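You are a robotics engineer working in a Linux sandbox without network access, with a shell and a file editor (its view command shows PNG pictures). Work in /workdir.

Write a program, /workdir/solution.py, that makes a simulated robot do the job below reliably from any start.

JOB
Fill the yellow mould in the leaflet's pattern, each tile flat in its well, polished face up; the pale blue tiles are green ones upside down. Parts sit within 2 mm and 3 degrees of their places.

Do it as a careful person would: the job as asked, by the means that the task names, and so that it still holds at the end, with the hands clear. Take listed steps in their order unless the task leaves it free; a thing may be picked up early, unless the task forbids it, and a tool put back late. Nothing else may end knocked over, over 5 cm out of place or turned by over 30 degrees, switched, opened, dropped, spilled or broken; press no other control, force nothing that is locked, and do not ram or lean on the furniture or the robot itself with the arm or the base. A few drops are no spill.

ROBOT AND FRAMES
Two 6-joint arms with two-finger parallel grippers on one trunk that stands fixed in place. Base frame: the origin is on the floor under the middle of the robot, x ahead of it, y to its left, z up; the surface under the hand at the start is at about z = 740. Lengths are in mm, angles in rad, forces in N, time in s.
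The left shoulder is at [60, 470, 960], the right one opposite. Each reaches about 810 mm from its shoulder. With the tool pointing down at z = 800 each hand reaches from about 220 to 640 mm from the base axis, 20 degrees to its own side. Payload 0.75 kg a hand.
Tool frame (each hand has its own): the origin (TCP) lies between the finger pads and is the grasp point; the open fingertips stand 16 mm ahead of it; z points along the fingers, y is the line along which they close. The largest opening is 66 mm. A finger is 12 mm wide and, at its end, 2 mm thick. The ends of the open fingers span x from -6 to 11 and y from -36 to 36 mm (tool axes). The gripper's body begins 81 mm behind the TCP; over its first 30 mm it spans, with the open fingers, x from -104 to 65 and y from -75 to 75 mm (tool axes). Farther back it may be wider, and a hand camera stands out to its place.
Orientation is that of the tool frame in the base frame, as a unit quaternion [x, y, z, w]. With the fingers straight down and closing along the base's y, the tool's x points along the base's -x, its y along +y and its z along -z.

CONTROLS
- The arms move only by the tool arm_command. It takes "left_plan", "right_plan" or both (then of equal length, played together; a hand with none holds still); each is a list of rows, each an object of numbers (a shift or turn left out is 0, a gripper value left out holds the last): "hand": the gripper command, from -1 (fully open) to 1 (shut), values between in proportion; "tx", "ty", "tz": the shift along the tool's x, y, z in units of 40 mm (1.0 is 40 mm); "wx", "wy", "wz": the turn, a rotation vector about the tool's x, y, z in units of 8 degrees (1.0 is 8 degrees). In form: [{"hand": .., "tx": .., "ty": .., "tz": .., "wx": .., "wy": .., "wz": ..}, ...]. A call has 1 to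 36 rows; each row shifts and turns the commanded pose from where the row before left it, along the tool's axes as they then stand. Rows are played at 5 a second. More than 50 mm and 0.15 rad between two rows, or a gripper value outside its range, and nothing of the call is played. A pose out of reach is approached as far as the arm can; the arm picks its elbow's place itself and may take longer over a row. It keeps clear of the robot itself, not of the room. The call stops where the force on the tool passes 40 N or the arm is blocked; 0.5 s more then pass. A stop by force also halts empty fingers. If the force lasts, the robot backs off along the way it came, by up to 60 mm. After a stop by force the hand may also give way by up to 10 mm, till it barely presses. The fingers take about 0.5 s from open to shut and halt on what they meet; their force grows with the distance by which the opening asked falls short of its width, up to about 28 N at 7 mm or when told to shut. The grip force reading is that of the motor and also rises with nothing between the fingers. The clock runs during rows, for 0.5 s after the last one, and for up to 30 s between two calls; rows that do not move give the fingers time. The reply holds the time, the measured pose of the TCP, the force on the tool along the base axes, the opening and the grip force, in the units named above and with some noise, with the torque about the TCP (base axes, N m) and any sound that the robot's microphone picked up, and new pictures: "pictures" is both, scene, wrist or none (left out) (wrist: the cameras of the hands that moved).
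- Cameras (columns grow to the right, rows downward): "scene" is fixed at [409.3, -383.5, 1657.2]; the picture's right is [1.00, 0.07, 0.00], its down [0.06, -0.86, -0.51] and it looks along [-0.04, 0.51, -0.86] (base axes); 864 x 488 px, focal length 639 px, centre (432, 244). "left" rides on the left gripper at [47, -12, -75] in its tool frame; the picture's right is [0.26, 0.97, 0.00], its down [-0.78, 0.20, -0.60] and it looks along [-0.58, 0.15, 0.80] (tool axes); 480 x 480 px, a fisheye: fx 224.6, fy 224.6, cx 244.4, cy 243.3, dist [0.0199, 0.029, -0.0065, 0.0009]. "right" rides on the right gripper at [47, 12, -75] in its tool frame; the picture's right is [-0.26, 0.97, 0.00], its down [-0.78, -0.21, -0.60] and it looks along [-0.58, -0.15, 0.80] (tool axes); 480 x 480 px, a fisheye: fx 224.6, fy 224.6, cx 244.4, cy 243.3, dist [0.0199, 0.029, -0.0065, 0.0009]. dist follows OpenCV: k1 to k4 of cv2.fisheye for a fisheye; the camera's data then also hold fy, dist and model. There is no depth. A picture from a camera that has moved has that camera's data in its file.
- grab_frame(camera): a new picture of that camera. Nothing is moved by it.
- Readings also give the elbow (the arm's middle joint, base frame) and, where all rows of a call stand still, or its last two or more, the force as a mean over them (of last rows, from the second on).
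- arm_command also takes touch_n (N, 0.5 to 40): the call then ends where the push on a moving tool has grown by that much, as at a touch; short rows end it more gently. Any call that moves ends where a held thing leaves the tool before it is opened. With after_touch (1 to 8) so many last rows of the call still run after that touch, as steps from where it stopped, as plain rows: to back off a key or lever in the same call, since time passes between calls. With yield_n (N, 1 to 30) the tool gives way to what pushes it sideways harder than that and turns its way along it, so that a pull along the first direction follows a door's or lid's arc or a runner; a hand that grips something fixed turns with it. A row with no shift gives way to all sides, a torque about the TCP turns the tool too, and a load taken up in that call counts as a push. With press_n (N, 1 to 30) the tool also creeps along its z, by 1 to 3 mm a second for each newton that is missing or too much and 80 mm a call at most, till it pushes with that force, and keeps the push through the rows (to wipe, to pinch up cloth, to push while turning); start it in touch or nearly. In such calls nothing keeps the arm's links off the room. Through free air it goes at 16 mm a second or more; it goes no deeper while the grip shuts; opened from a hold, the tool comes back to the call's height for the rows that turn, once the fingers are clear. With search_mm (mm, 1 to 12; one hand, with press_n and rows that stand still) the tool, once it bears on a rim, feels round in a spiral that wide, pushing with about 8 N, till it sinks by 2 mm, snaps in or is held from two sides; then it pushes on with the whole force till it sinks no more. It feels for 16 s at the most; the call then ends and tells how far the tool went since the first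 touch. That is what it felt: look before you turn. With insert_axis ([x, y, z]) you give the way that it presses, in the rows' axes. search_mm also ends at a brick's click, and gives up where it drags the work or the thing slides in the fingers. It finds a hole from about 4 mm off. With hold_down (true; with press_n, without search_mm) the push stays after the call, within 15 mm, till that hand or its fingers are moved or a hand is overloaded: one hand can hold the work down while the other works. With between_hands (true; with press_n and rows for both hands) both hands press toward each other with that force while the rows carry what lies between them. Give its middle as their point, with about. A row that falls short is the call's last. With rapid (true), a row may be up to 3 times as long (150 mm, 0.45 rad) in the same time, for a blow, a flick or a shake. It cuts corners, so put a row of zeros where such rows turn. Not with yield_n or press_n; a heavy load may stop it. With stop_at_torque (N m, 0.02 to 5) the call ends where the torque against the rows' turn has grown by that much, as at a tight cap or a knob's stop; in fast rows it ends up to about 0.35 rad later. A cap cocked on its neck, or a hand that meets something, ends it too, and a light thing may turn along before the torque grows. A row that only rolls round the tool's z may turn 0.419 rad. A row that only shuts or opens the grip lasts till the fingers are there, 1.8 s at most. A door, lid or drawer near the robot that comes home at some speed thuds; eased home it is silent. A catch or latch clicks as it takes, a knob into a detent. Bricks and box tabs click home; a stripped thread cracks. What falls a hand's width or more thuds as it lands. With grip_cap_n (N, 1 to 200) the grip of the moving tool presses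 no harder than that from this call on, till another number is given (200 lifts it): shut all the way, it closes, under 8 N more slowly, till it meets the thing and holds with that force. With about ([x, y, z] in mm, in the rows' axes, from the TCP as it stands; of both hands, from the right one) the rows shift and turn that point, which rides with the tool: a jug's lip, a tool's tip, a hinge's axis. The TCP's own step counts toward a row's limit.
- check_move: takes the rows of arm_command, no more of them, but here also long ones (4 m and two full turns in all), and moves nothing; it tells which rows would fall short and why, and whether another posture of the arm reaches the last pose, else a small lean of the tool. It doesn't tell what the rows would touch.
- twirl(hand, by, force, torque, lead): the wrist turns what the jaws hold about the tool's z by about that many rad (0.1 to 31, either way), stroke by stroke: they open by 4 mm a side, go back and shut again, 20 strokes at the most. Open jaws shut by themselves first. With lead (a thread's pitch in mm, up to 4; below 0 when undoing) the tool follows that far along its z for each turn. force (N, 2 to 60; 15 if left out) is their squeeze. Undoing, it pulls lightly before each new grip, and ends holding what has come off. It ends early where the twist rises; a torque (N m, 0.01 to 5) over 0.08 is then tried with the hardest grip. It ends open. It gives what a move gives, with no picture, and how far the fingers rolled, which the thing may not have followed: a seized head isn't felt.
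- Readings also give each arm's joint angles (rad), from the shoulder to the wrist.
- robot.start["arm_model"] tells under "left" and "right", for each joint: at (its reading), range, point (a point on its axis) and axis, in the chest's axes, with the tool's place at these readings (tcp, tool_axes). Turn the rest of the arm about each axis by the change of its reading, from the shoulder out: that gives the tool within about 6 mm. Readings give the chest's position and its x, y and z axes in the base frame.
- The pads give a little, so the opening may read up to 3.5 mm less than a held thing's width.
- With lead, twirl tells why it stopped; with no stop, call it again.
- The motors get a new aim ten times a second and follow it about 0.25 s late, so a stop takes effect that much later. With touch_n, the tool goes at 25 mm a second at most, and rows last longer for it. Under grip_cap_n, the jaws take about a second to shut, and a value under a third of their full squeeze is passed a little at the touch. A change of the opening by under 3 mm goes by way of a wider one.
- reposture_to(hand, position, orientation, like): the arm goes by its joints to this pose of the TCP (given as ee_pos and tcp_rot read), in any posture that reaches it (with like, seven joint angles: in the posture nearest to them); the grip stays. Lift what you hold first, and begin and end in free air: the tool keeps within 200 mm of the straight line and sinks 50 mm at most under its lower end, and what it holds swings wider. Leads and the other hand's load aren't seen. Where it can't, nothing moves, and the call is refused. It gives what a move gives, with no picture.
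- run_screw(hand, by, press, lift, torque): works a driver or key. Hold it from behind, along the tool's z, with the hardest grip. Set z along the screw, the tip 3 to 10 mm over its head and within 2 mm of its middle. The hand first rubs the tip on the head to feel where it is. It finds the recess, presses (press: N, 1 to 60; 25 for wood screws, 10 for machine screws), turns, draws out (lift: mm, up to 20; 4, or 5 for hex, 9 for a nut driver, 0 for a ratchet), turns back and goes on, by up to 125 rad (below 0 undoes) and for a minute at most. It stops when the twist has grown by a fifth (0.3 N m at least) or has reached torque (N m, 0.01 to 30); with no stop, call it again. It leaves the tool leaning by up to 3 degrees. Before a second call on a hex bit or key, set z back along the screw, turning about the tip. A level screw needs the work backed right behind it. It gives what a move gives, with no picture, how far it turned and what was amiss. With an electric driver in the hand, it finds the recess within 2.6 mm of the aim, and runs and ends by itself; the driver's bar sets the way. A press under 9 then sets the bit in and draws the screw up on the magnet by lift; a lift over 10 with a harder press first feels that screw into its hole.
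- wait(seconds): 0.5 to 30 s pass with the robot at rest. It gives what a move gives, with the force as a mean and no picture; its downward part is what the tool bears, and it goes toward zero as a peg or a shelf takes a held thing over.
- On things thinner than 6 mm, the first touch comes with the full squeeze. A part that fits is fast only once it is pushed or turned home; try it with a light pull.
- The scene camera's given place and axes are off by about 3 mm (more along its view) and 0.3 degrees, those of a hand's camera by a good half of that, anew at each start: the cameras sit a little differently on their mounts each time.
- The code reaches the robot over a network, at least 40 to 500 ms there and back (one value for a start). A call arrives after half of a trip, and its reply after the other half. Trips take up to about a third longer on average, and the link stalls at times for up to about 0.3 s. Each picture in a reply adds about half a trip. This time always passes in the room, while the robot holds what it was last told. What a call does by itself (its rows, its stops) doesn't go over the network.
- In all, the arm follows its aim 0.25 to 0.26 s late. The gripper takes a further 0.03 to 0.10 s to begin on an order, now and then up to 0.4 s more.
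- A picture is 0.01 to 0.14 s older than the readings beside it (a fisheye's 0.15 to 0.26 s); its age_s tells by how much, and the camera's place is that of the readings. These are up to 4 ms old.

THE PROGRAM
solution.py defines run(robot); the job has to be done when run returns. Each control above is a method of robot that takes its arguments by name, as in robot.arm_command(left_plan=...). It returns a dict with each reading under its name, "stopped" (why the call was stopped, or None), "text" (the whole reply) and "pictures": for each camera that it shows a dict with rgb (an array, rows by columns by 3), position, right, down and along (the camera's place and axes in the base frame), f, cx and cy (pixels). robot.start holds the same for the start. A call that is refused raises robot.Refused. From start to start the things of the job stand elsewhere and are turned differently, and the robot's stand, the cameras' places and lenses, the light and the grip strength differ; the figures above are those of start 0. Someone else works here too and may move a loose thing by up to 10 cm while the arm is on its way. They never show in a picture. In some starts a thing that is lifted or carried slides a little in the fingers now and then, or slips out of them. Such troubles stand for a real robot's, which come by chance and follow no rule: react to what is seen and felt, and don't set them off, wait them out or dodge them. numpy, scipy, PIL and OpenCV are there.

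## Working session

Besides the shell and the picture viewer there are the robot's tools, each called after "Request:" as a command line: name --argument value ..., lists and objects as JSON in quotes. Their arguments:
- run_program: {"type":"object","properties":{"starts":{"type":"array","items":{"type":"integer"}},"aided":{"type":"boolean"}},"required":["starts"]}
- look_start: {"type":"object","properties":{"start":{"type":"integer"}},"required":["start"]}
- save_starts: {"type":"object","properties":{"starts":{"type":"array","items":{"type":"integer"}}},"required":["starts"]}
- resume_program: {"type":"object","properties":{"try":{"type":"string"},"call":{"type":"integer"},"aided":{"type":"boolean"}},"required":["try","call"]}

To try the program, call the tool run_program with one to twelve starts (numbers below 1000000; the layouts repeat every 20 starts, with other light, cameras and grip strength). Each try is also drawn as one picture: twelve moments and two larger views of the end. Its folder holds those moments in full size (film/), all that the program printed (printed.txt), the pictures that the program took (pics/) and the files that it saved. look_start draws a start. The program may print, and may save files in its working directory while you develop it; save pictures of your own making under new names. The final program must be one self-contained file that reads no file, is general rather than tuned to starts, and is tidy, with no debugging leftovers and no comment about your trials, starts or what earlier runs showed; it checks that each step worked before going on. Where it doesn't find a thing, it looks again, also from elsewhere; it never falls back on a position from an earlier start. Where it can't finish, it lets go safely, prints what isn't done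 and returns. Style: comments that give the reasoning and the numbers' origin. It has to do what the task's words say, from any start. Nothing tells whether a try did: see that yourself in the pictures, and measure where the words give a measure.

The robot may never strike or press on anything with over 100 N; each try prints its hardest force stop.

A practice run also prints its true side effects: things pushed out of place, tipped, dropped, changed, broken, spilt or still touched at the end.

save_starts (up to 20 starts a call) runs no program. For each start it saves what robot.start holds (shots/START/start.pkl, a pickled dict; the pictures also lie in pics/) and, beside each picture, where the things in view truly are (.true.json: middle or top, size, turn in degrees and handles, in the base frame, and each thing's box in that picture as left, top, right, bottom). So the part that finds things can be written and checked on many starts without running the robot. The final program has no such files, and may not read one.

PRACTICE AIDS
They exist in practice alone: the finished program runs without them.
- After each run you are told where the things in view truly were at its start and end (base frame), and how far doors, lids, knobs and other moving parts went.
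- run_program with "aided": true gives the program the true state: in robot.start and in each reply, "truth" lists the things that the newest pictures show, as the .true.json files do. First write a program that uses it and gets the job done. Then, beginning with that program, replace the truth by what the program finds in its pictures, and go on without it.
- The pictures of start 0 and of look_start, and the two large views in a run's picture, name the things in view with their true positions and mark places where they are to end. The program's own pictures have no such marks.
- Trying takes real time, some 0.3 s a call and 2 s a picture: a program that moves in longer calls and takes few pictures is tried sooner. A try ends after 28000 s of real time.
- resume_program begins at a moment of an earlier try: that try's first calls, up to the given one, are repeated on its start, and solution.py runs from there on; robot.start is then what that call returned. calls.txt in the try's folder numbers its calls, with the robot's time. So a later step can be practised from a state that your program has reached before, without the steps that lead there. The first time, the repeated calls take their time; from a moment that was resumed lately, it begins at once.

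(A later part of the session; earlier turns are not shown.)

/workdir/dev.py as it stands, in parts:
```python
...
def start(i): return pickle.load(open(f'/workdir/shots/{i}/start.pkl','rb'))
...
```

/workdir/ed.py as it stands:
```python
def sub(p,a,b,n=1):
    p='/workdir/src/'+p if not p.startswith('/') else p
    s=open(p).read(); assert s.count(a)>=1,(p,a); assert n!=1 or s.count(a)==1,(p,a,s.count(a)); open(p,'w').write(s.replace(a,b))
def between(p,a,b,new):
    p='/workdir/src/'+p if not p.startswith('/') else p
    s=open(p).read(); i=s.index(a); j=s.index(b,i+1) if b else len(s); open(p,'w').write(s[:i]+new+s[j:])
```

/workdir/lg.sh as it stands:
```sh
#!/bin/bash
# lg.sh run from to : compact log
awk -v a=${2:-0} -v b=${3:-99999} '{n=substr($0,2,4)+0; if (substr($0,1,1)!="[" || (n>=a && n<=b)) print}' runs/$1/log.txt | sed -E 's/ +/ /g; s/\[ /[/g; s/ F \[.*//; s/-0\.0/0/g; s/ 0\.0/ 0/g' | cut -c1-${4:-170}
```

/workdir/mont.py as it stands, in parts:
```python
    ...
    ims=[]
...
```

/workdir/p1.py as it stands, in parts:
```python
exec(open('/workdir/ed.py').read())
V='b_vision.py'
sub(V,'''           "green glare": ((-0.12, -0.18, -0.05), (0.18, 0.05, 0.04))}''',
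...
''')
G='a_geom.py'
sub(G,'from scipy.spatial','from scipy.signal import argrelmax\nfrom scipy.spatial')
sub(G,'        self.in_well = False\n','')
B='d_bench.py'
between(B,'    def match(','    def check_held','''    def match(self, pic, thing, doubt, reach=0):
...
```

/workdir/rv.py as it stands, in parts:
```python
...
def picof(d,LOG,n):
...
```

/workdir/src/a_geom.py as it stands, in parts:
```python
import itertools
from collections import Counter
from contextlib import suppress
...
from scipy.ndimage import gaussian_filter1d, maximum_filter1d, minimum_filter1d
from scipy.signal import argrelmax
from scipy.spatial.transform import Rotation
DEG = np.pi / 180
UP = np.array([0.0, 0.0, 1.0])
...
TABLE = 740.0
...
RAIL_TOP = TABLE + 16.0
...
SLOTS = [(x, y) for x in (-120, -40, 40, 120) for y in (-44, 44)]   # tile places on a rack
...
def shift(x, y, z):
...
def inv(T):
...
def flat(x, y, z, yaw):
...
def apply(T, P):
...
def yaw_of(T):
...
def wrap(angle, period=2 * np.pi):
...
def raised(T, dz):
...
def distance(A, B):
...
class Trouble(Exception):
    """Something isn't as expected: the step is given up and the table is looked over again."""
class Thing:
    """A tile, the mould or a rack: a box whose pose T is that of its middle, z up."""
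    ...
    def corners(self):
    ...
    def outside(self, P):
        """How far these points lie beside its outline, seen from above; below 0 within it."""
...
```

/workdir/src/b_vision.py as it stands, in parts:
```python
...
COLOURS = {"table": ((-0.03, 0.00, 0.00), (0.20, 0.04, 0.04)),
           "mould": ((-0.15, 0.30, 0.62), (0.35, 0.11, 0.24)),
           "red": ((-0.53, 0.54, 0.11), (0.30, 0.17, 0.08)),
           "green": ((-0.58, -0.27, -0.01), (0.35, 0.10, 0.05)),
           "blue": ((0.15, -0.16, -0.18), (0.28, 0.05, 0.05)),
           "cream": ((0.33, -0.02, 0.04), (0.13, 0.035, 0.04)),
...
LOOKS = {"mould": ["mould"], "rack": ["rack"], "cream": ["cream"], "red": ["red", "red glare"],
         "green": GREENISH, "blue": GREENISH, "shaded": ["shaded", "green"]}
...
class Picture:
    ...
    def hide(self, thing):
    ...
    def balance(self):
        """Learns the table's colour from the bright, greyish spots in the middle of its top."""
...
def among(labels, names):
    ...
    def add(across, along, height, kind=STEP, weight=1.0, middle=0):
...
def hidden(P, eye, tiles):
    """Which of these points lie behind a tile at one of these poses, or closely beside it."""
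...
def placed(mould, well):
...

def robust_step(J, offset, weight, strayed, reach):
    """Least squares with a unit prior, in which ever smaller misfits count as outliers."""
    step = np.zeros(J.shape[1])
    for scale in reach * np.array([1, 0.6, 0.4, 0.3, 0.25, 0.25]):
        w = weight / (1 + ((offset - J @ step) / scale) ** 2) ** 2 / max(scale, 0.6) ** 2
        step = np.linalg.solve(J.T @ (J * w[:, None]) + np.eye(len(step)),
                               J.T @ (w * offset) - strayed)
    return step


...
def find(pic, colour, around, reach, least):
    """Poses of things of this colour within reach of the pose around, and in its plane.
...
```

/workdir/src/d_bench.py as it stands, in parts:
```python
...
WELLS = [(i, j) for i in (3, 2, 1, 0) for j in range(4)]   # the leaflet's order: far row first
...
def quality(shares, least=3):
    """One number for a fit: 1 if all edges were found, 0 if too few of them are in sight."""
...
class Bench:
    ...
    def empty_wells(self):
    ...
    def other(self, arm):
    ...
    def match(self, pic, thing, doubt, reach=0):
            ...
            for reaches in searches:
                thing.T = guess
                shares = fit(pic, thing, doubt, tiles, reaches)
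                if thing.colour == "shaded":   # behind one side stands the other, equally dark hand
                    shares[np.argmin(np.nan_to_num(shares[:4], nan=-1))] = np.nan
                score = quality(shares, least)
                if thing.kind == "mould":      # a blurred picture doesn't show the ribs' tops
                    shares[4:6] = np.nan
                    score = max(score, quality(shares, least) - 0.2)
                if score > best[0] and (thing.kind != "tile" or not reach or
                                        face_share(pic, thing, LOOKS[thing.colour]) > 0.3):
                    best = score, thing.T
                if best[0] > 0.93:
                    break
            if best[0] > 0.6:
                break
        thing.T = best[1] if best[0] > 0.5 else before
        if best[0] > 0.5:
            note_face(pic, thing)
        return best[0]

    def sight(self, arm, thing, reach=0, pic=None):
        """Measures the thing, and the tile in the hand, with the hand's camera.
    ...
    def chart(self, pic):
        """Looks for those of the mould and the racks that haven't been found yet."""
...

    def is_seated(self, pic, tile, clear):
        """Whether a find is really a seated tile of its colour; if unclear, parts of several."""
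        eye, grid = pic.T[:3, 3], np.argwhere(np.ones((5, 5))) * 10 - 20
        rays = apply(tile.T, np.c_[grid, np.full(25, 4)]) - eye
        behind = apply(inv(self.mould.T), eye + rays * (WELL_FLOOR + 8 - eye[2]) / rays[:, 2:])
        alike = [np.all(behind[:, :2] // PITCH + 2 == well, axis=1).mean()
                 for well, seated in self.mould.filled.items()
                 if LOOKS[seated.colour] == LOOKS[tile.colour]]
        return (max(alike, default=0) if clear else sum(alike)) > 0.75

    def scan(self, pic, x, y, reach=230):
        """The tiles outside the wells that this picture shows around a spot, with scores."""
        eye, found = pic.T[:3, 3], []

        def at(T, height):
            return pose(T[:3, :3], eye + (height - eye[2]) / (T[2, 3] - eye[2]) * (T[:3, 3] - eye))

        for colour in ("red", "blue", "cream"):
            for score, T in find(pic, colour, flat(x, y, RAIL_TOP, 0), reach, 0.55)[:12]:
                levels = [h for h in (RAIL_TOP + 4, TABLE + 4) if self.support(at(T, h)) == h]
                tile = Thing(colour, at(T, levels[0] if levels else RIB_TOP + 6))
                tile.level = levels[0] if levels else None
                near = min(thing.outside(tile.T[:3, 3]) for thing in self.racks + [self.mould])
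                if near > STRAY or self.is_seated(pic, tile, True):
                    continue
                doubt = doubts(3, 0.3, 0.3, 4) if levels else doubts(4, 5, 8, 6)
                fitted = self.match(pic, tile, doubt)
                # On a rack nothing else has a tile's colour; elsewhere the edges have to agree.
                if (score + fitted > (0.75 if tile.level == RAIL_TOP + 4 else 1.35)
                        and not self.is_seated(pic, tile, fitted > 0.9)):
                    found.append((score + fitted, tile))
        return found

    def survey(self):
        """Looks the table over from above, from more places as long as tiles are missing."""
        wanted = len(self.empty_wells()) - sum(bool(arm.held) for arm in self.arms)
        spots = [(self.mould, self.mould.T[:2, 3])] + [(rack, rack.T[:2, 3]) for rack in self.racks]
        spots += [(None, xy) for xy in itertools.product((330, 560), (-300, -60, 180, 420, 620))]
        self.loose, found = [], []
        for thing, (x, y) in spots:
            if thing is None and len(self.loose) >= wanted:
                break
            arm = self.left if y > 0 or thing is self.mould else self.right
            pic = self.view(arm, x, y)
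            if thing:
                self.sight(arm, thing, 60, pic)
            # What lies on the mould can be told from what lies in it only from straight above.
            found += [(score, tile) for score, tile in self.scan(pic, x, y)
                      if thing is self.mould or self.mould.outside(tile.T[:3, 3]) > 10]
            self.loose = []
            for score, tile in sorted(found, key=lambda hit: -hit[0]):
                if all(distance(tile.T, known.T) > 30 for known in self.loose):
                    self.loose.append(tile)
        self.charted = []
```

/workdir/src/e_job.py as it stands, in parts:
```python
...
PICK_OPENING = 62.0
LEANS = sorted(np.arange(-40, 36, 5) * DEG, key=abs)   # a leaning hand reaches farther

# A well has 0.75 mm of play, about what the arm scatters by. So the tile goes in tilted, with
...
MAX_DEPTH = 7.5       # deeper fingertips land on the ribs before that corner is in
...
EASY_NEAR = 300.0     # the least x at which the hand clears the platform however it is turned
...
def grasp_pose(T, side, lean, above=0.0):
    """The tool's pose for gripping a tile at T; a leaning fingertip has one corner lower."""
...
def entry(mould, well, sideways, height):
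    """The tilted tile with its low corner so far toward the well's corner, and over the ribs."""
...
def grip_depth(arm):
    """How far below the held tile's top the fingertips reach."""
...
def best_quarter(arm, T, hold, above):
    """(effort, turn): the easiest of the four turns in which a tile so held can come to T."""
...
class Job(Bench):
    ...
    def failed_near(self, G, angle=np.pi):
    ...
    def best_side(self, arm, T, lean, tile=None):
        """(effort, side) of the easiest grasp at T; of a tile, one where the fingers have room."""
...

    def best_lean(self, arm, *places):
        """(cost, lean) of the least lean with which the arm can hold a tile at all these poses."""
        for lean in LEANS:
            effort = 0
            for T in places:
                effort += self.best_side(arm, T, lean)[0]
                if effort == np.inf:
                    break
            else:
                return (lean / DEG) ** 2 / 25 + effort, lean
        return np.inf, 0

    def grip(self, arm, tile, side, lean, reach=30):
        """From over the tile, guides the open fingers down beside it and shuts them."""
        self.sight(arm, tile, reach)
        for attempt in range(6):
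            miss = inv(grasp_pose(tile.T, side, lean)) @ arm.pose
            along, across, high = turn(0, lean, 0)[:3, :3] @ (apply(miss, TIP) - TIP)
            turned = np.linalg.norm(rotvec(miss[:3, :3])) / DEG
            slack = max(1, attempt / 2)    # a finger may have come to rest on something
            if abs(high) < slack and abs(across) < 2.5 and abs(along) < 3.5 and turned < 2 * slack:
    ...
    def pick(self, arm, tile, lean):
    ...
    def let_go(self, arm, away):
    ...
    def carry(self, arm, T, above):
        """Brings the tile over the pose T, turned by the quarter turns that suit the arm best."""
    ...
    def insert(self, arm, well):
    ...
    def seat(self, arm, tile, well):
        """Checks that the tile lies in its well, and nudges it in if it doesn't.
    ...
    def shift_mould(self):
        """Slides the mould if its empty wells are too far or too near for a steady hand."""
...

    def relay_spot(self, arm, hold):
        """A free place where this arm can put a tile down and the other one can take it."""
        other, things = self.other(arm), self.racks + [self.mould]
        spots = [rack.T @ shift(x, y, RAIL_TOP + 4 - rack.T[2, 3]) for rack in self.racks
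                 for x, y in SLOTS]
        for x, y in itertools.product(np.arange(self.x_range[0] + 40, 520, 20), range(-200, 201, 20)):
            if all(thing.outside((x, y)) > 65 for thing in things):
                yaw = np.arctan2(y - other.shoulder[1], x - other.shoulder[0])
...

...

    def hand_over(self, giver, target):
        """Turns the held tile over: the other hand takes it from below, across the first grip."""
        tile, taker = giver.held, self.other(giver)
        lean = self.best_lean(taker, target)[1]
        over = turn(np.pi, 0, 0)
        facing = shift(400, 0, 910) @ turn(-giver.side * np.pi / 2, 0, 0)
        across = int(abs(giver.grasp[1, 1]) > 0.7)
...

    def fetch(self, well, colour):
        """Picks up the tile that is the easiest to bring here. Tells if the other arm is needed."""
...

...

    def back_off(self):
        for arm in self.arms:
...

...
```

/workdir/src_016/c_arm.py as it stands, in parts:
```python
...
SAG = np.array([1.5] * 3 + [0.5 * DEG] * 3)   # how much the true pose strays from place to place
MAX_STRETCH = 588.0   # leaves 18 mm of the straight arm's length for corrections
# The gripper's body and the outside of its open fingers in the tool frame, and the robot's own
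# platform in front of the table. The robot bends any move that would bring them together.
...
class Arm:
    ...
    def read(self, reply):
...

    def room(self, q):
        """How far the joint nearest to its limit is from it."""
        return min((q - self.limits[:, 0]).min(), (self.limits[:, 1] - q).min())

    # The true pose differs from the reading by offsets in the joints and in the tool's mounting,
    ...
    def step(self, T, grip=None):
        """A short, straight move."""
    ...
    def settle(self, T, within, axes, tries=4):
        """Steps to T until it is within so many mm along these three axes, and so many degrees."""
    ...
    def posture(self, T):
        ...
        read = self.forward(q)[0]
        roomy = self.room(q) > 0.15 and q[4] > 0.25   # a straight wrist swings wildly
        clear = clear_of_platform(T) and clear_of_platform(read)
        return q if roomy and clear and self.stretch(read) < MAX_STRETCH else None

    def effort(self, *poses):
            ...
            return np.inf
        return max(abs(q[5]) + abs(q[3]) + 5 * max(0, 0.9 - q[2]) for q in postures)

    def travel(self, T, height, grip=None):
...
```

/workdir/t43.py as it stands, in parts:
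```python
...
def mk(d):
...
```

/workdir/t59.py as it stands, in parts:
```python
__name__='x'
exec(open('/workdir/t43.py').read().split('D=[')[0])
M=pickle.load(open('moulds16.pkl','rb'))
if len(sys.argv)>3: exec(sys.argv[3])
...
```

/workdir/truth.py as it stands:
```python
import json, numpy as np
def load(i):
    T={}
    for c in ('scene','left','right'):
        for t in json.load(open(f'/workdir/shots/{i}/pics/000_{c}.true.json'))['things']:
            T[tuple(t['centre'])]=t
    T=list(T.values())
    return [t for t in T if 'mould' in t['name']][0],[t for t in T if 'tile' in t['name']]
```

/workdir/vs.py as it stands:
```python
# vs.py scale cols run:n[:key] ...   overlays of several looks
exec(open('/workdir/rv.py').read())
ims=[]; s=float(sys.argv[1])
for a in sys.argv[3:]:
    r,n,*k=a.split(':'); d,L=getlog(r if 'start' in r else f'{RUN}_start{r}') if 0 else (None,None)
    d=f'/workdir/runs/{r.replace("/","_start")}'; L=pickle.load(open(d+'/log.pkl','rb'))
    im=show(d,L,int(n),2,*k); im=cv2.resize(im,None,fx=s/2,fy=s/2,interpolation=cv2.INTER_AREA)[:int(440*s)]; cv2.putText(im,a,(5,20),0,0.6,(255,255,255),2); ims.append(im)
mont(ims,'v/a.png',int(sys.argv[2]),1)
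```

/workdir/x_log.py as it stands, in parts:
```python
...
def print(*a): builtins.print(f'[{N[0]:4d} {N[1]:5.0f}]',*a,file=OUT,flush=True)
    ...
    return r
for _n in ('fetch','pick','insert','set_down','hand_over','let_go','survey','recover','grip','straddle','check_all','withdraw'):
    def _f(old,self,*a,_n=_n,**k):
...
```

```bash
cd /workdir && ./lg.sh 016_start2 108 190 200 | grep -v -E "step|held" | cut -c1-110; python3 vs.py 1 3 016/17:687 016/2:732 
```

```text
[109 159] match mould 10 0.90 [-1.2 1.6 -0.5] [0.3 -0.2 0.2]
[109 159] misfit [0 0] 1.11
[109 159] fetch
[109 159] (2, 0) green green False right 0
[109 159] pick
[111 167] grip
[112 167] match green 30 0.94 [-0.4 -2.4 -0.1] [-0.3 -0.2 0]
[117 173] match green 0 0.91 [0.0 0.4 0.5] [-0.1 -0.2 -0.2]
[118 175] gripped 46.9 depth 3.9
[119 176] insert
[122 180] match mould 30 0.97 [2.0 -0.5 -2.5] [-0.3 -2.8 1.0]
[122 180] state [-1.9 0.5] h 72.7 [0.1 2.7 -1.1] depth 4.0
[127 186] match mould 0 0.97 [-0.8 -0.5 -0.2] [-0.1 0 0.1]
[127 186] state [-3.3 -2.1] h 3.8 [0.2 0.1 -0.2] depth 4.1
[134 194] match mould 0 0.92 [-0.3 1.3 0] [0.1 0 -0.4]
[134 194] state [-0.1 -0.2] h -4.5 [0.0 0 0.2] depth 4.1
[134 194] let_go
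[138 199] match mould 10 0.99 [-1.1 0.6 -0.5] [0.2 0.2 0.1]
[138 199] misfit [0 0] 11.1
[138 199] fetch
[138 199] (2, 1) cream cream False left 0
[138 199] pick
[140 209] grip
[141 209] match cream 30 0.94 [-3.0 0.1 -0.6] [0.1 0.2 -0.8]
[143 211] match cream 0 0.91 [-0.9 -0.1 0.5] [0 0 -0.2]
[144 213] gripped 47.1 depth 5.4
[145 214] insert
[147 219] match mould 30 0.96 [8.4 43.5 1.0] [0.4 0.1 -1.0]
[147 219] state [6.4 -47.6] h 66.9 [-0.3 0.2 1.0] depth 5.5
[149 222] match mould 10 0.79 [-0.7 3.3 0.4] [0.4 0.1 0]
[149 222] state [-2.8 -3.4] h 28.8 [-0.2 -0.1 0.6] depth 5.5
[152 226] match mould 0 0.69 [-0.3 -0.2 0.2] [-0.3 0 -0.1]
[152 226] state [-2.7 -2.8] h 3.5 [0.1 0 0] depth 5.5
[156 230] match mould 0 0.75 [-1.0 1.2 -0.1] [0.7 0.1 -0.3]
[156 230] state [0.4 -0.3] h -3.5 [-0.8 -0.4 0.2] depth 5.5
[156 230] let_go
[160 235] match mould 10 0.84 [0.5 -1.4 -0.2] [-0.6 -0.2 0.2]
[160 235] misfit [0 0] 11.1
[160 235] fetch
[160 235] (2, 2) red red False left 0
[160 235] pick
[161 244] grip
[162 244] match red 30 0.89 [-2.3 -1.1 -0.1] [0.1 -0.1 -0.9]
[164 245] match red 0 0.89 [-0.1 0 0] [-0.1 0 -0.1]
[165 247] gripped 46.9 depth 5.5
[166 248] insert
[168 251] match mould 30 0.19 [0.0 0 0] [0.0 0 0]
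[168 251] match mould 140 0.28 [0.0 0 0] [0.0 0 0]
[168 251] trouble: the mould isn't seen
[168 251] recover
[172 259] match mould 60 0.88 [-5.7 -47.1 1.0] [0.6 -0.2 0.1]
[172 259] state [46.5 17.8] h 180.1 [5.1 7.1 7.4] depth 5.4
[172 259] insert
[174 263] match mould 30 0.86 [0 2.5 -0.3] [-0.4 0.2 -0.1]
[174 263] state [-3.2 -6.7] h 72.4 [0.2 -0.3 0.4] depth 5.4
[177 268] match mould 0 0.94 [-0.7 -0.1 0.2] [0.0 -0.2 0]
[177 268] state [-2.4 -0.9] h 3.2 [0.3 0.3 0] depth 5.4
[184 276] match mould 0 0.95 [0 -0.1 0.1] [0 0.1 -0.1]
[184 276] state [0.3 -0.6] h -2.1 [0.4 -1.0 -0.2] depth 4.3
[184 276] let_go
[188 281] match mould 10 0.72 [-1.5 2.9 -0.3] [-0.2 -0.1 -0.3]
[188 281] misfit [1 1] 00
[188 281] straddle
[190 286] match mould 30 0.81 [0.5 -5.5 -0.4] [0.1 0.1 0.4]
```

View /workdir/v/a.png

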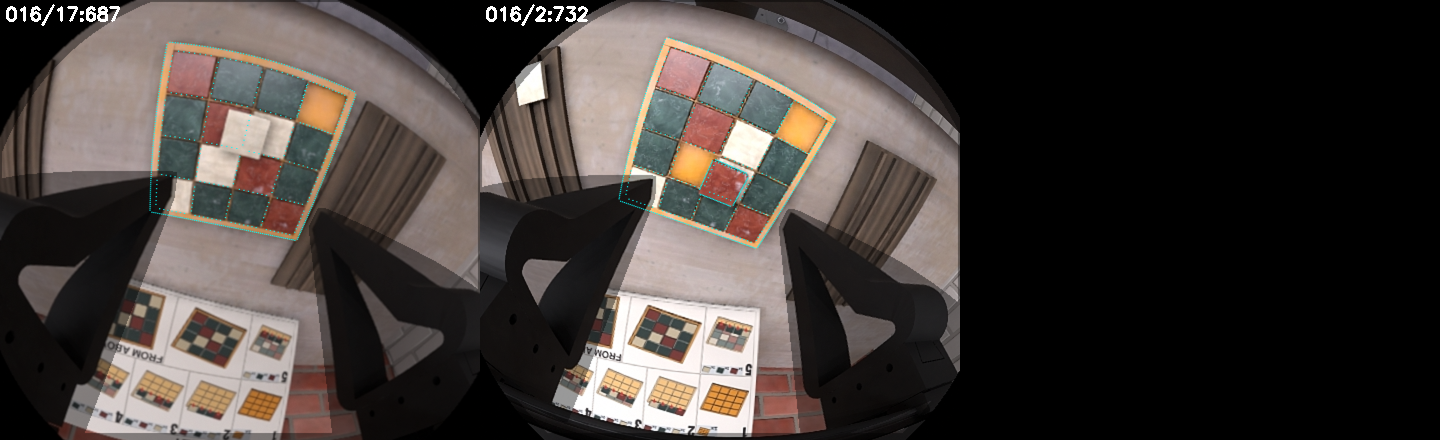

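```bash
cd /workdir && cp v/a.png v/keep.png; sed -i 's#v/a.png#v/b.png#; s/t=thingof(e,.before.)/t=thingof(e,"after" if e["score"]>0.5 else "before")/' t58.py; python3 t58.py 016 2:147 2:160 2:177
```

```text
2:147 [1.    nan 1.   0.54 1.   1.   0.96 0.9 ]
2:160 [1.    nan 1.   0.38 1.   0.85 0.92 0.97]
2:177 [1.   0.98  nan 1.   0.96 0.7  0.92 0.9 ]
```

View /workdir/v/b.png

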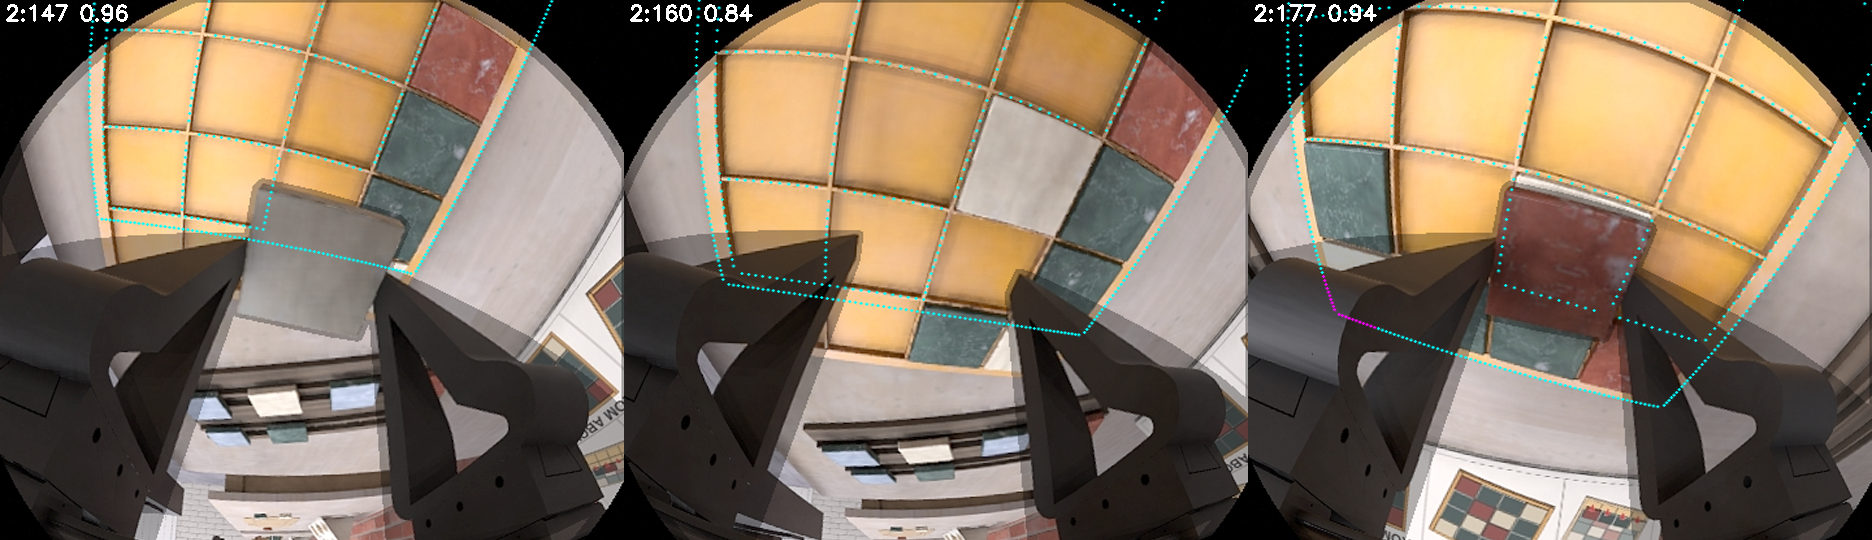

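```bash
cd /workdir && python3 - <<'E'
exec(open('/workdir/ed.py').read())
sub('b_vision.py',"def robust_step",'''def wrong_wells(pic, mould, tiles):
    """The wells, and like squares around the mould, that don't show the colour that they should."""
    grid, wrong = np.c_[np.argwhere(np.ones((5, 5))) * 8 - 16, np.zeros(25)], []
    seated = [placed(mould, well) for well in mould.filled]
    for well in set(itertools.product(range(-1, 5), repeat=2)) - mould.doubtful:
        inside, tile = min(well) >= 0 and max(well) < 4, mould.filled.get(well)
        P = apply(placed(mould, well), grid + (0, 0, 4 if tile else -4))
        labels = pic.labels(P[~hidden(P, pic.T[:3, 3], tiles + seated * (not tile))][:, None])
        if tile:      # in the shade or in the lamp's glare, only the strong colours are sure
            odd = among(labels, {"mould", "red", "green"} - {tile.colour})
        else:
            odd = among(labels, set(COLOURS) - {"mould", "robot"} if inside else ["mould"])
        if odd.sum() > max(0.8 * (labels >= 0).sum(), 6):
            wrong.append(well)
    return wrong


def robust_step''')
sub('b_vision.py',"""        labels = pic.labels(P[~hidden(P, pic.T[:3, 3], tiles + seated * (not tile))][:, None])
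""","""        behind = hidden(P, pic.T[:3, 3], tiles + seated * (not tile))
        labels = np.where(behind, -1, pic.labels(P[None])[0])
""")
sub('d_bench.py',"""                    score = max(score, quality(shares, least) - 0.2)
""","""                    score = max(score, quality(shares, least) - 0.2)
                    # Its edges also fit a whole well off. A dropped tile may explain one odd well.
                    score -= max(0.3 * len(wrong_wells(pic, thing, tiles)) - 0.2, 0)
                    score -= distance(thing.T, before) > reach + 12
""")
E
cat > t61.py <<'E'
__name__='x'
exec(open('/workdir/t43.py').read().split('D=[')[0])
PAT=dict(zip(WELLS,[dict(R='red',G='green',C='cream')[c] for c in 'CGGRGCRGGRCGRGGC']))
def th(e,k):
    t=Thing('mould',e[k]); t.filled={w:Thing(PAT[w],np.eye(4)) for w in e['filled']}; return t
if len(sys.argv)<2:
  M=pickle.load(open('moulds16.pkl','rb')); C=Counter(); A=Counter(); o=[]
  for r,e,d in M:
    if e['score']<=0.5 or r=='2' and e['n']>140: continue
    p=mk(d); t=th(e,'after'); w=wrong_wells(p,t,e['loose']); C[len(w)]+=1
    if w: o.append(f"{r}:{e['n']}{w}".replace(' ',''))
    if e['reach']>=30:
        for s in ((51,0),(-51,0),(0,51),(0,-51)):
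            t.T=e['after']@shift(*s,0); A[min(4,len(wrong_wells(p,t,e['loose'])))]+=1
  print(C,'alias',A); print(*o[:40])
E
python3 t61.py; cat > t62.py <<'E'
exec(open('/workdir/t61.py').read())
d='/workdir/runs/016_start17'; L=pickle.load(open(d+'/log.pkl','rb')); p=picof(d,L,687)
es=[e for e in L if e['k']=='match' and e['n']==687]
for e in es[1:]: print(e['colour'],e['before'][:3,3],e['after'][:3,3],e['score'])
p.T=es[-1]['cam']
print([(round(s,2),T[:2,3]) for s,T in find(p,'cream',flat(371,135,756,0),230,0.3)])
E
python3 t62.py x
```

```text
Counter({0: 447, 1: 1}) alias Counter({4: 519, 3: 72, 2: 30, 1: 12, 0: 7})
11:267[(2,3)]
[(0.81, array([391.0, 109.0])), (0.75, array([343.0, 157.0])), (0.61, array([441.0,  61.0])), (0.5, array([349.0, 121.0])), (0.45, array([435.0, 273.0])), (0.39, array([171.0, 289.0])), (0.39, array([191.0,  59.0])), (0.38, array([443.0, 357.0])), (0.38, array([181.0, 101.0])), (0.38, array([575.0, 351.0])), (0.38, array([523.0, 319.0])), (0.38, array([455.0, -89.0])), (0.38, array([447.0, -33.0])), (0.38, array([475.0, 291.0])), (0.38, array([537.0,  15.0])), (0.38, array([579.0,   3.0])), (0.38, array([495.0,  27.0])), (0.38, array([441.0,   5.0])), (0.38, array([221.0, -51.0])), (0.38, array([439.0, 313.0])), (0.38, array([195.0,  23.0])), (0.38, array([249.0, -95.0])), (0.38, array([149.0, 211.0])), (0.38, array([169.0, 141.0])), (0.37, array([203.0, -17.0])), (0.37, array([157.0, 347.0])), (0.36, array([151.0, 175.0])), (0.35, array([147.0, 247.0])), (0.32, array([143.0, 313.0])), (0.31, array([539.0, 353.0])), (0.31, array([173.0, -93.0])), (0.31, array([165.0,   3.0])), (0.31, array([145.0, -69.0])), (0.31, array([141.0,  95.0])), (0.31, array([479.0, 327.0])), (0.31, array([209.0, -95.0])), (0.31, array([493.0, -93.0])), (0.31, array([539.0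, -93.0])), (0.31, array([517.0, -61.0])), (0.31, array([561.0, -61.0])), (0.31, array([185.0, -59.0])), (0.31, array([477.0, -59.0])), (0.31, array([153.0, -33.0])), (0.31, array([497.0, -23.0])), (0.31, array([141.0,  53.0])), (0.31, array([491.0, 361.0])), (0.31, array([587.0, -95.0])), (0.31, array([599.0, -59.0])), (0.31, array([537.0, -31.0]))]
```

```bash
cd /workdir && python3 - <<'E'
exec(open('/workdir/ed.py').read())
f='d_bench.py'
sub(f,"""            for score, T in find(pic, colour, flat(x, y, RAIL_TOP, 0), reach, 0.55)[:12]:
""","""            rest = copy.copy(pic)      # seated tiles of this colour would mask one that lies on them
            rest.usable = pic.usable.copy()
            for well in self.filled_like(colour):
                rest.hide(Thing(colour, placed(self.mould, well)))
            for score, T in find(rest, colour, flat(x, y, RAIL_TOP, 0), reach, 0.55)[:12]:
""")
sub(f,"""    def is_seated(self""","""    def filled_like(self, colour):
        return [well for well, tile in self.mould.filled.items() if LOOKS[tile.colour] == LOOKS[colour]]

    def is_seated(self""")
sub(f,"""                 for well, seated in self.mould.filled.items()
                 if LOOKS[seated.colour] == LOOKS[tile.colour]]""","""                 for well in self.filled_like(tile.colour)]""")
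between(f,"        spots = [(self.mould, self.mould.T[:2, 3])]","            arm = self.left if y > 0",'''        spots = [(thing, thing.T[:2, 3]) for thing in [self.mould] + self.racks]
        usual = len(spots)
        spots += [(self.mould, self.mould.T[:2, 3] + way) for way in ((40, 50), (-40, -50))]
        spots += [(None, xy) for xy in itertools.product((330, 560), (-300, -60, 180, 420, 620))]
        self.loose, found = [], []
        for k, (thing, (x, y)) in enumerate(spots):
            if k >= usual and len(self.loose) >= wanted:
                break
''')
sub('a_geom.py',"import itertools\n","import copy\nimport itertools\n")
E
cat > t62.py <<'E'
exec(open('/workdir/t61.py').read())
class B(Bench):
    def __init__(s): s.loose=[]; s.racks=[]
    def support(s,T): return None
import glob
for d in sorted(glob.glob('/workdir/runs/016_start*'))+sorted(glob.glob('/workdir/runs/014_start*')):
  L=pickle.load(open(d+'/log.pkl','rb')); done=set(); o=''
  for e in L:
    if e['k']=='match' and e['colour']=='mould' and e['reach']==60 and len(e['filled'])>3 and e['score']>.5 and len(e['filled']) not in done:
        es=[x for x in L if x['k']=='match' and x['n']==e['n']]
        if any(x['held'] for x in es) and e['n']!=687: continue
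        done.add(len(e['filled']))
        p=picof(d,L,e['n']); p.T=e['cam']; b=B(); b.mould=th(e,'after')
        o+=f" {e['n']}/{len(e['filled'])}:"+str([(t.colour[0],round(s,2),int(t.T[0,3]),int(t.T[1,3]),int(t.T[2,3])) for s,t in b.scan(p,*e['after'][:2,3],130) if b.mould.outside(t.T[:3,3])<10]).replace('np.float64','')
  print(d[-11:],o)
E
python3 t62.py x
```

```text
/016_start0  349/12:[]
/016_start1  339/8:[] 459/11:[] 586/13:[]
016_start11  267/7:[('g', (1.71), 400, 302, 750)] 321/8:[] 470/12:[]
016_start17  543/15:[]
016_start18  423/12:[]
/016_start2  707/15:[]
/016_start6  479/14:[] 550/16:[]
/016_start7  443/13:[] 559/14:[]
/014_start0 
014_start17  161/4:[] 640/12:[]
014_start18  189/5:[]
/014_start2  391/8:[] 557/9:[]
/014_start3  610/16:[]
/014_start5  465/16:[]
/014_start6  373/8:[] 759/15:[]
/014_start7  368/4:[]
```

```bash
cd /workdir && sed -i "s/ and len(e\['filled'\]) not in done:/ and (e['n'] in (687,732,741)):/" t62.py && python3 t62.py x | grep :; python3 - <<'E'
exec(open('/workdir/ed.py').read())
f='c_arm.py'
sub(f,"""    def room(self, q):
        \"\"\"How far the joint nearest to its limit is from it.\"\"\"
        return min((q - self.limits[:, 0]).min(), (self.limits[:, 1] - q).min())
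""","""    def room(self, q):
        \"\"\"How far each joint is from the nearer end of its range.\"\"\"
        return np.minimum(q - self.limits[:, 0], self.limits[:, 1] - q)
""")
sub(f,"""        roomy = self.room(q) > 0.15 and q[4] > 0.25   # a straight wrist swings wildly
""","""        roomy = np.all(self.room(q) > JOINT_ROOM) and q[4] > 0.25   # a straight wrist swings wildly
""")
sub(f,"""        return max(abs(q[5]) + abs(q[3]) + 5 * max(0, 0.9 - q[2]) for q in postures)
""","""        # Low over the table the shoulder's range ends the reach: 0.1 rad of it are worth 20 mm,
        # by which a thing may turn out to lie off its place on the map.
        return max(abs(q[5]) + abs(q[3]) + 5 * max(0, 0.9 - q[2])
                   + 300 * max(0, JOINT_ROOM[1] + 0.1 - self.room(q)[1]) for q in postures)
""")
sub(f,"""MAX_STRETCH = 588.0   # leaves 18 mm of the straight arm's length for corrections
""","""MAX_STRETCH = 594.0   # leaves 12 mm of the straight arm's length for corrections
JOINT_ROOM = np.array([0.15, 0.04, 0.15, 0.15, 0.15, 0.15])   # to the ends of their ranges
""")

f='e_job.py'
sub(f,"""LEANS = sorted(np.arange(-40, 36, 5) * DEG, key=abs)   # a leaning hand reaches farther
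""","""LEANS = np.arange(-40, 36, 5) * DEG    # a leaning hand reaches farther,
LEANING = (LEANS / DEG) ** 2 / 25      # but grips less surely and sees less; in units of effort
REGRIP = 20.0                          # what it costs in these units to put a tile down on the way
""")
between(f,"    def best_lean(","    def grip(",'''    def efforts(self, arm, T):
        """For each of the leans, the effort with which this arm holds a tile at T."""
        return np.array([self.best_side(arm, T, lean)[0] for lean in LEANS])

    def placing(self, well):
        """For each arm, its efforts at this well. The tile's tilt suits the left arm."""
        target = entry(self.mould, well, 0, 0)
        return {arm: self.efforts(arm, target) + 8 * (arm is self.right) for arm in self.arms}

    def best_arm(self, placing):
        return min(self.arms, key=lambda arm: (LEANING + placing[arm]).min())

''')
between(f,"    def relay_spot(","    def hand_over(",'''    def free_spots(self, giver, taker):
        """Places where one arm may put a tile down for the other, or for itself; handiest first."""
        things = self.racks + [self.mould]
        spots = [rack.T @ shift(x, y, RAIL_TOP + 4 - rack.T[2, 3]) for rack in self.racks
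                 for x, y in SLOTS]
        spots = [T for T in spots if all(distance(T, tile.T) > 55 for tile in self.loose)]
        for x, y in itertools.product(np.arange(self.x_range[0] + 40, 520, 20), range(-300, 301, 20)):
            if all(thing.outside((x, y)) > 65 for thing in things + self.loose):
                yaw = np.arctan2(y - taker.shoulder[1], x - taker.shoulder[0])
                spots.append(flat(x, y, TABLE + 4, wrap(yaw, np.pi / 2)))

        def strain(T):
            far = [np.linalg.norm(T[:2, 3] - arm.shoulder[:2]) for arm in (taker, giver)]
            return max(far[0], far[1] - 60, 450) + 2 * max(0, EASY_NEAR - T[0, 3])

        return sorted(spots, key=strain)

    def set_down(self, arm, well=None, planned=None):
        """Puts the held tile where it can be taken again for this well."""
        tile = arm.held
        spots = self.free_spots(arm, self.best_arm(self.placing(well)) if well else arm)
        spot = next((T for T in [planned] * (planned is not None) + spots
                     if best_quarter(arm, T, inv(arm.grasp), 110)[0] < np.inf), None)
        if spot is None:
            raise Trouble("there is no free place for the tile")
        beside = min(self.racks + [self.mould], key=lambda thing: thing.outside(spot[:3, 3]))
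        place = inv(beside.T) @ spot
        self.carry(arm, spot, 110)
        with suppress(Trouble):     # a tile that can't be measured has to be put down all the same
            self.sight(arm, beside, 20)
        spot = beside.T @ place
        arm.step(raised(spot, 15) @ inv(arm.grasp))
        arm.settle(raised(spot, 0.3) @ inv(arm.grasp), (3, 3, 1, 2), np.eye(3))
        self.let_go(arm, 30 * UP)
        tile.T, tile.level = spot, spot[2, 3]
        self.loose.append(tile)

''')
sub(f,"""    def hand_over(self, giver, target):""","""    def hand_over(self, giver, well):""")
sub(f,"""        lean = self.best_lean(taker, target)[1]
""","""        lean = LEANS[np.argmin(LEANING + np.minimum(self.placing(well)[taker], 2 * REGRIP))]
""")
between(f,"    def fetch(","    def back_off(",'''    def plan(self, well):
        """The way to this well: (tile, arm, lean, where to put it down for a new grip or None).

        The tiles are shared out among all empty wells of the colour, so that each stays with a
        well that its arm reaches.
        """
        colour = self.pattern[well]
        placings = [self.placing(w) for w in self.empty_wells() if self.pattern[w] == colour]
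        tiles = [tile for tile in self.loose if LOOKS[tile.colour] == LOOKS[colour]]

        @functools.cache
        def relays(giver, taker):
            return [(T, self.efforts(giver, T), self.efforts(taker, T))
                    for T in self.free_spots(giver, taker)[:3]]

        def ways(tile, picking, placing):
            taker = self.best_arm(placing)
            for arm in self.arms:
                if tile.colour == "blue":
                    after = np.minimum(placing[self.other(arm)], 2 * REGRIP) + LEANING
                    yield picking[arm] + after.min(), arm, None
                    continue
                yield picking[arm] + placing[arm], arm, None
                for T, giving, taking in relays(arm, taker):
                    after = REGRIP + LEANING + taking + placing[taker]
                    yield picking[arm] - LEANING / 2 + giving + after.min(), arm, T

        costs, plans = np.zeros((len(tiles), len(placings))), []
        for tile, row in zip(tiles, costs):
            picking = {arm: LEANING + self.efforts(arm, tile.T) for arm in self.arms}
            best = [min(ways(tile, picking, placing), key=lambda way: way[0].min())
                    for placing in placings]
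            row[:] = [min(cost.min(), 1000) for cost, _, _ in best]
            # A tile that has dropped is in the way, and may lie on another one.
            row[0] += 25 * self.failed_near(tile.T) - 100 * (tile.level is None) - 1e4
            cost, arm, spot = best[0]
            plans.append((tile, arm, LEANS[cost.argmin()], spot) if cost.min() < np.inf else None)
        costs[:, 0] += [1e4 * (plan is None) for plan in plans]
        chosen = [plans[k] for k, w in zip(*linear_sum_assignment(costs)) if w == 0]
        if not any(chosen):
            raise Trouble(f"no {colour} tile can be brought to the next well")
        return chosen[0]

    def fill(self, well):
        """Makes the next move toward filling this well."""
        colour, spot = self.pattern[well], None
        if not any(arm.held for arm in self.arms):
            home = placed(self.mould, well)
            for tile in self.loose:
                if (tile.colour == colour and distance(tile.T, home) < 7 and not self.failed_near(home)
                        and abs(wrap(yaw_of(tile.T) - yaw_of(home), np.pi / 2)) < 8 * DEG):
                    self.failures.append(home)
                    self.loose.remove(tile)
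                    return self.seat(None, tile, well)
            self.shift_mould()
            tile, arm, lean, spot = self.plan(well)
            print(well, colour, tile.colour, spot is not None, arm.name, round(lean / DEG))
            self.pick(arm, tile, lean)
        arm = self.left if self.left.held else self.right
        if arm.held.colour == "blue":
            self.hand_over(arm, well)
        elif (arm.held.colour == colour and spot is None and grip_depth(arm) < MAX_DEPTH and
              best_quarter(arm, entry(self.mould, well, 0, 0), inv(arm.grasp), 70)[0] < np.inf):
            self.insert(arm, well)
        else:
            self.set_down(arm, well, spot)

''')
sub('a_geom.py',"import itertools\n","import functools\nimport itertools\n")
sub('a_geom.py',"from scipy.signal","from scipy.optimize import linear_sum_assignment\nfrom scipy.signal")
sub('/workdir/x_log.py',"'fetch',","")
E
python3 -V
```

```text
016_start17  687/15:[('c', (1.57), 349, 130, 752)]
/016_start2  732/15:[]
Python 3.13.15
```

```bash
cd /workdir && python3 - <<'E'
exec(open('/workdir/ed.py').read())
f='e_job.py'
between(f,"        costs, plans = np.zeros(","    def fill(",'''        costs, plans = np.zeros((len(tiles), len(placings))), []
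        for tile, row in zip(tiles, costs):
            picking = {arm: LEANING + self.efforts(arm, tile.T) for arm in self.arms}
            best = [min(ways(tile, picking, placing), key=lambda way: way[0].min())
                    for placing in placings]
            row[:] = [min(cost.min(), 1e3) for cost, _, _ in best]
            cost, arm, spot = best[0]
            plans.append((tile, arm, LEANS[cost.argmin()], spot) if row[0] < 1e3 else None)
            if plans[-1]:
                # This well comes first. A tile that has dropped is in the way, so it goes first.
                row[0] += 25 * self.failed_near(tile.T) - 100 * (tile.level is None) - 1e4
        if not any(plans):
            raise Trouble(f"no {colour} tile can be brought to the next well")
        rows, columns = linear_sum_assignment(costs)
        return plans[rows[columns.argmin()]]

''')
E
cat > t63.py <<'E'
# dry run of the planner on the true layouts
exec(open('/workdir/dev.py').read())
import builtins
class R: pass
PAT=dict(zip(WELLS,[dict(R='red',G='green',C='cream')[c] for c in 'CGGRGCRGGRCGRGGC']))
def print(*a): pass
class D(Job):
    def pick(s,arm,tile,lean):
        side=s.best_side(arm,tile.T,lean,tile)[1]; s.loose.remove(tile); arm.held=tile; arm.grasp=inv(grasp_pose(tile.T,side,lean))@tile.T
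        s.o+=f" {arm.name[0]}{round(lean/DEG) or ''}"
    def insert(s,arm,well): s.mould.filled[well]=arm.held; arm.held=None; s.o+=' |'*(well[1]==3)
    def hand_over(s,g,well):
        t=s.other(g); lean=LEANS[np.argmin(LEANING + np.minimum(s.placing(well)[t], 2 * REGRIP))]
        t.held,g.held=g.held,None; t.held.colour='green'; t.grasp=inv(grasp_pose(np.eye(4),0,lean)); s.o+=f">{round(lean/DEG) or ''}"
    def carry(s,arm,T,a): s.o+='_'+('T' if T[2,3]<750 else 'R')
    def sight(s,*a): pass
    def view(s,*a): pass
    def pinch(s,*a): pass
    def let_go(s,arm,away): arm.held=None
    def straddle(s,*a): s.o+=' drag'; return s.left
rng=np.random.default_rng(int(sys.argv[2])); sd=float(sys.argv[3])
for i in eval(sys.argv[1]):
    r=R(); r.start=start(i); j=D(r); j.o=''; j.pattern=PAT; t0=time.time()
    for a in j.arms: a.step=a.settle=lambda *a:None
    m,ts=load(i); j.mould=Thing('mould',flat(*m['centre'],wrap(m['yaw']*DEG,np.pi/2)))
    P=np.array([t['centre'][:2] for t in ts])
    if i==18: j.racks=[Thing('rack',flat(362,449,743,-5*DEG)),Thing('rack',flat(356,-134,743,5*DEG))]
    else: pic=Picture(r.start['pictures']['scene']); pic.balance(); j.chart(pic)
    for rack in j.racks:
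        for x,y in SLOTS:
            T=rack.T@shift(x,y,17); k=np.linalg.norm(P-T[:2,3],axis=1); t=ts[k.argmin()]
            j.loose.append(Thing('red' if k.min()>35 else 'blue' if t['tilt']>90 else t['name'].split()[0],T))
    S=shift(*rng.normal(0,sd,2),0)
    for t in j.loose+j.racks+[j.mould]: t.T=S@t.T
    xs=np.concatenate([t.corners()[:,0] for t in j.racks+[j.mould]]); j.x_range=xs.min(),xs.max()
    c=Counter(t.colour[0] for t in j.loose)
    try:
        for k in range(40):
            if not j.empty_wells(): break
            j.fill(j.empty_wells()[0])
    except Trouble as e: j.o+=f' TROUBLE {e}'
    builtins.print(i,''.join(f'{k}{v}' for k,v in sorted(c.items())),j.o,f'{time.time()-t0:.0f}s',flush=True)
E
export OMP_NUM_THREADS=1; (python3 t63.py "range(0,20,2)" 0 0 > o1.txt 2>&1 & python3 t63.py "range(1,20,2)" 0 0 > o2.txt 2>&1; wait); cat o1.txt o2.txt
```

```text
Still running in the background as job /tmp/bash_jobs.1000/da81bf2bc91d (pid 5866).
```

```bash
cd /workdir && cat o1.txt o2.txt
```

```text
0 b3c4g5r4  l-10 r_R l l-10 r-10_R l-10 | l l l r> | r_R l-10 l l r-15> | r35_R l-10 l r> l | 72s
2 b3c4g5r4  drag l l r> r_T l | r10 l l r> | r-5 l r_T l l | r-5 l r> l | 81s
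4 b3c4g5r4  l-20 r> l l | r> l l l | r-10 r-25 l l | r-5 r15 r> l | 74s
6 b3c4g5r4  drag l-10 r-5_T l-5 l l-10 | r-5_T l-5 r-5_T l-5 r-25_T l-5 l | r> r-35_T l-5 l l | l r-10> r> l | 81s
8 b3c4g5r4  r-20 r> l r_R l-10 | r-15 l l r> | r-10 l l l | r-10 r> l l | 74s
10 b3c4g5r4  r_T l-10 l r> l | r>-5 l-10 l-15 l | r5>-5 r-20 l l | r30 r-5 r10 l | 57s
12 b3c4g5r4  l r> r5> r-10_R l | l l l r_R l | l r30_R l l r> | l l r_R l l5 | 75s
1 b3c4g5r4  drag l l r> l | l l l r> | r-25 r35 l r> | r-15 r25 l r_R l20 | 58s
3 b3c4g5r4  drag l-10 l l r-25_T l-5 | r_T r>-5 l l-10 r> | l-5 l r_T l-5 r_T l-5 | r-15 l r-5> l | 78s
5 b3c4g5r4  drag r r-5 r>-5 l10 | r l-10 l l | r>-15 r-5 l l | r r> l l | 78s
7 b3c4g5r4  r35 r> l l | r> l l l | r-15 r-30 l r> | r-10 r20 l l | 65s
9 b3c4g5r4  l l l l | r> l l r> | r5 r20 l l | r r10 r> l20 | 68s
11 b3c4g5r4  drag l r> r> l | l l r-40_R r-15_R l-10 r_R l-10 | r_R l-10 l l-5 l | l r15> l l | 82s
13 b3c4g5r4  l-15 l r> r-25_T l | r-15_T r> l l r_R r20> | l l-5 l l | TROUBLE no red tile can be brought to the next well 64s
15 b3c4g5r4  r5 r>-10 l l | r l l r> | r r l l | r r> l l | 72s
```

```bash
cd /workdir && sleep 60; tail -n 3 o1.txt; tail -n 2 o2.txt; cat > t60.py <<'E'
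exec(open('/workdir/dev.py').read())
class R: pass
for i in range(20):
    r=R(); r.start=start(i); j=Job(r); m,ts=load(i); o=''
    if i==18: continue
    pic=Picture(r.start['pictures']['scene']); pic.balance(); j.chart(pic)
    for rack in j.racks:
        for x,y in SLOTS:
            T=rack.T@shift(x,y,17)
            if min(np.linalg.norm(T[:2,3]-a.shoulder[:2]) for a in j.arms)<640: continue
            c=[(LEANING+j.efforts(a,T)) for a in j.arms]; k=np.argmin([x.min() for x in c])
            o+=f" {T[:2,3].round()} d{np.linalg.norm(T[:2,3]-j.arms[k].shoulder[:2]):.0f} {'lr'[k]}{LEANS[c[k].argmin()]/DEG:.0f} {c[k].min()-LEANING[c[k].argmin()]:.0f};"
    if o: print(i,o)
E
python3 t60.py
```

```text
10 b3c4g5r4  r_T l-10 l r> l | r>-5 l-10 l-15 l | r5>-5 r-20 l l | r30 r-5 r10 l | 57s
12 b3c4g5r4  l r> r5> r-10_R l | l l l r_R l | l r30_R l l r> | l l r_R l l5 | 75s
14 b3c4g5r4  l-5 r> r_R l-5 r15_R l-5 | l l r_R l-5 r_R l-5 | l l l l | l r> r> l | 87s
15 b3c4g5r4  r5 r>-10 l l | r l l r> | r r l l | r r> l l | 72s
17 b3c4g5r4  r_T l-15 l l l | r> l l l | r-5 r-20 l r> | r r10 r> l | 72s
0  [573. -42.] d668 r35 17;
1  [ 591. -106.] d644 r20 5;
3  [ 626. -141.] d655 r-25 1;
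6  [ 664. -207.] d659 r-25 1; [ 649. -120.] d685 r35 3;
10  [ 660. -244.] d641 r-20 1; [ 655. -156.] d673 r30 3;
11  [563. -16.] d678 r-40 28;
12  [547. -29.] d657 r30 4;
13  [ 597. -102.] d651 r-25 1; [591. -15.] d719 l-40 inf;
16  [590. -90.] d652 r30 3;
```

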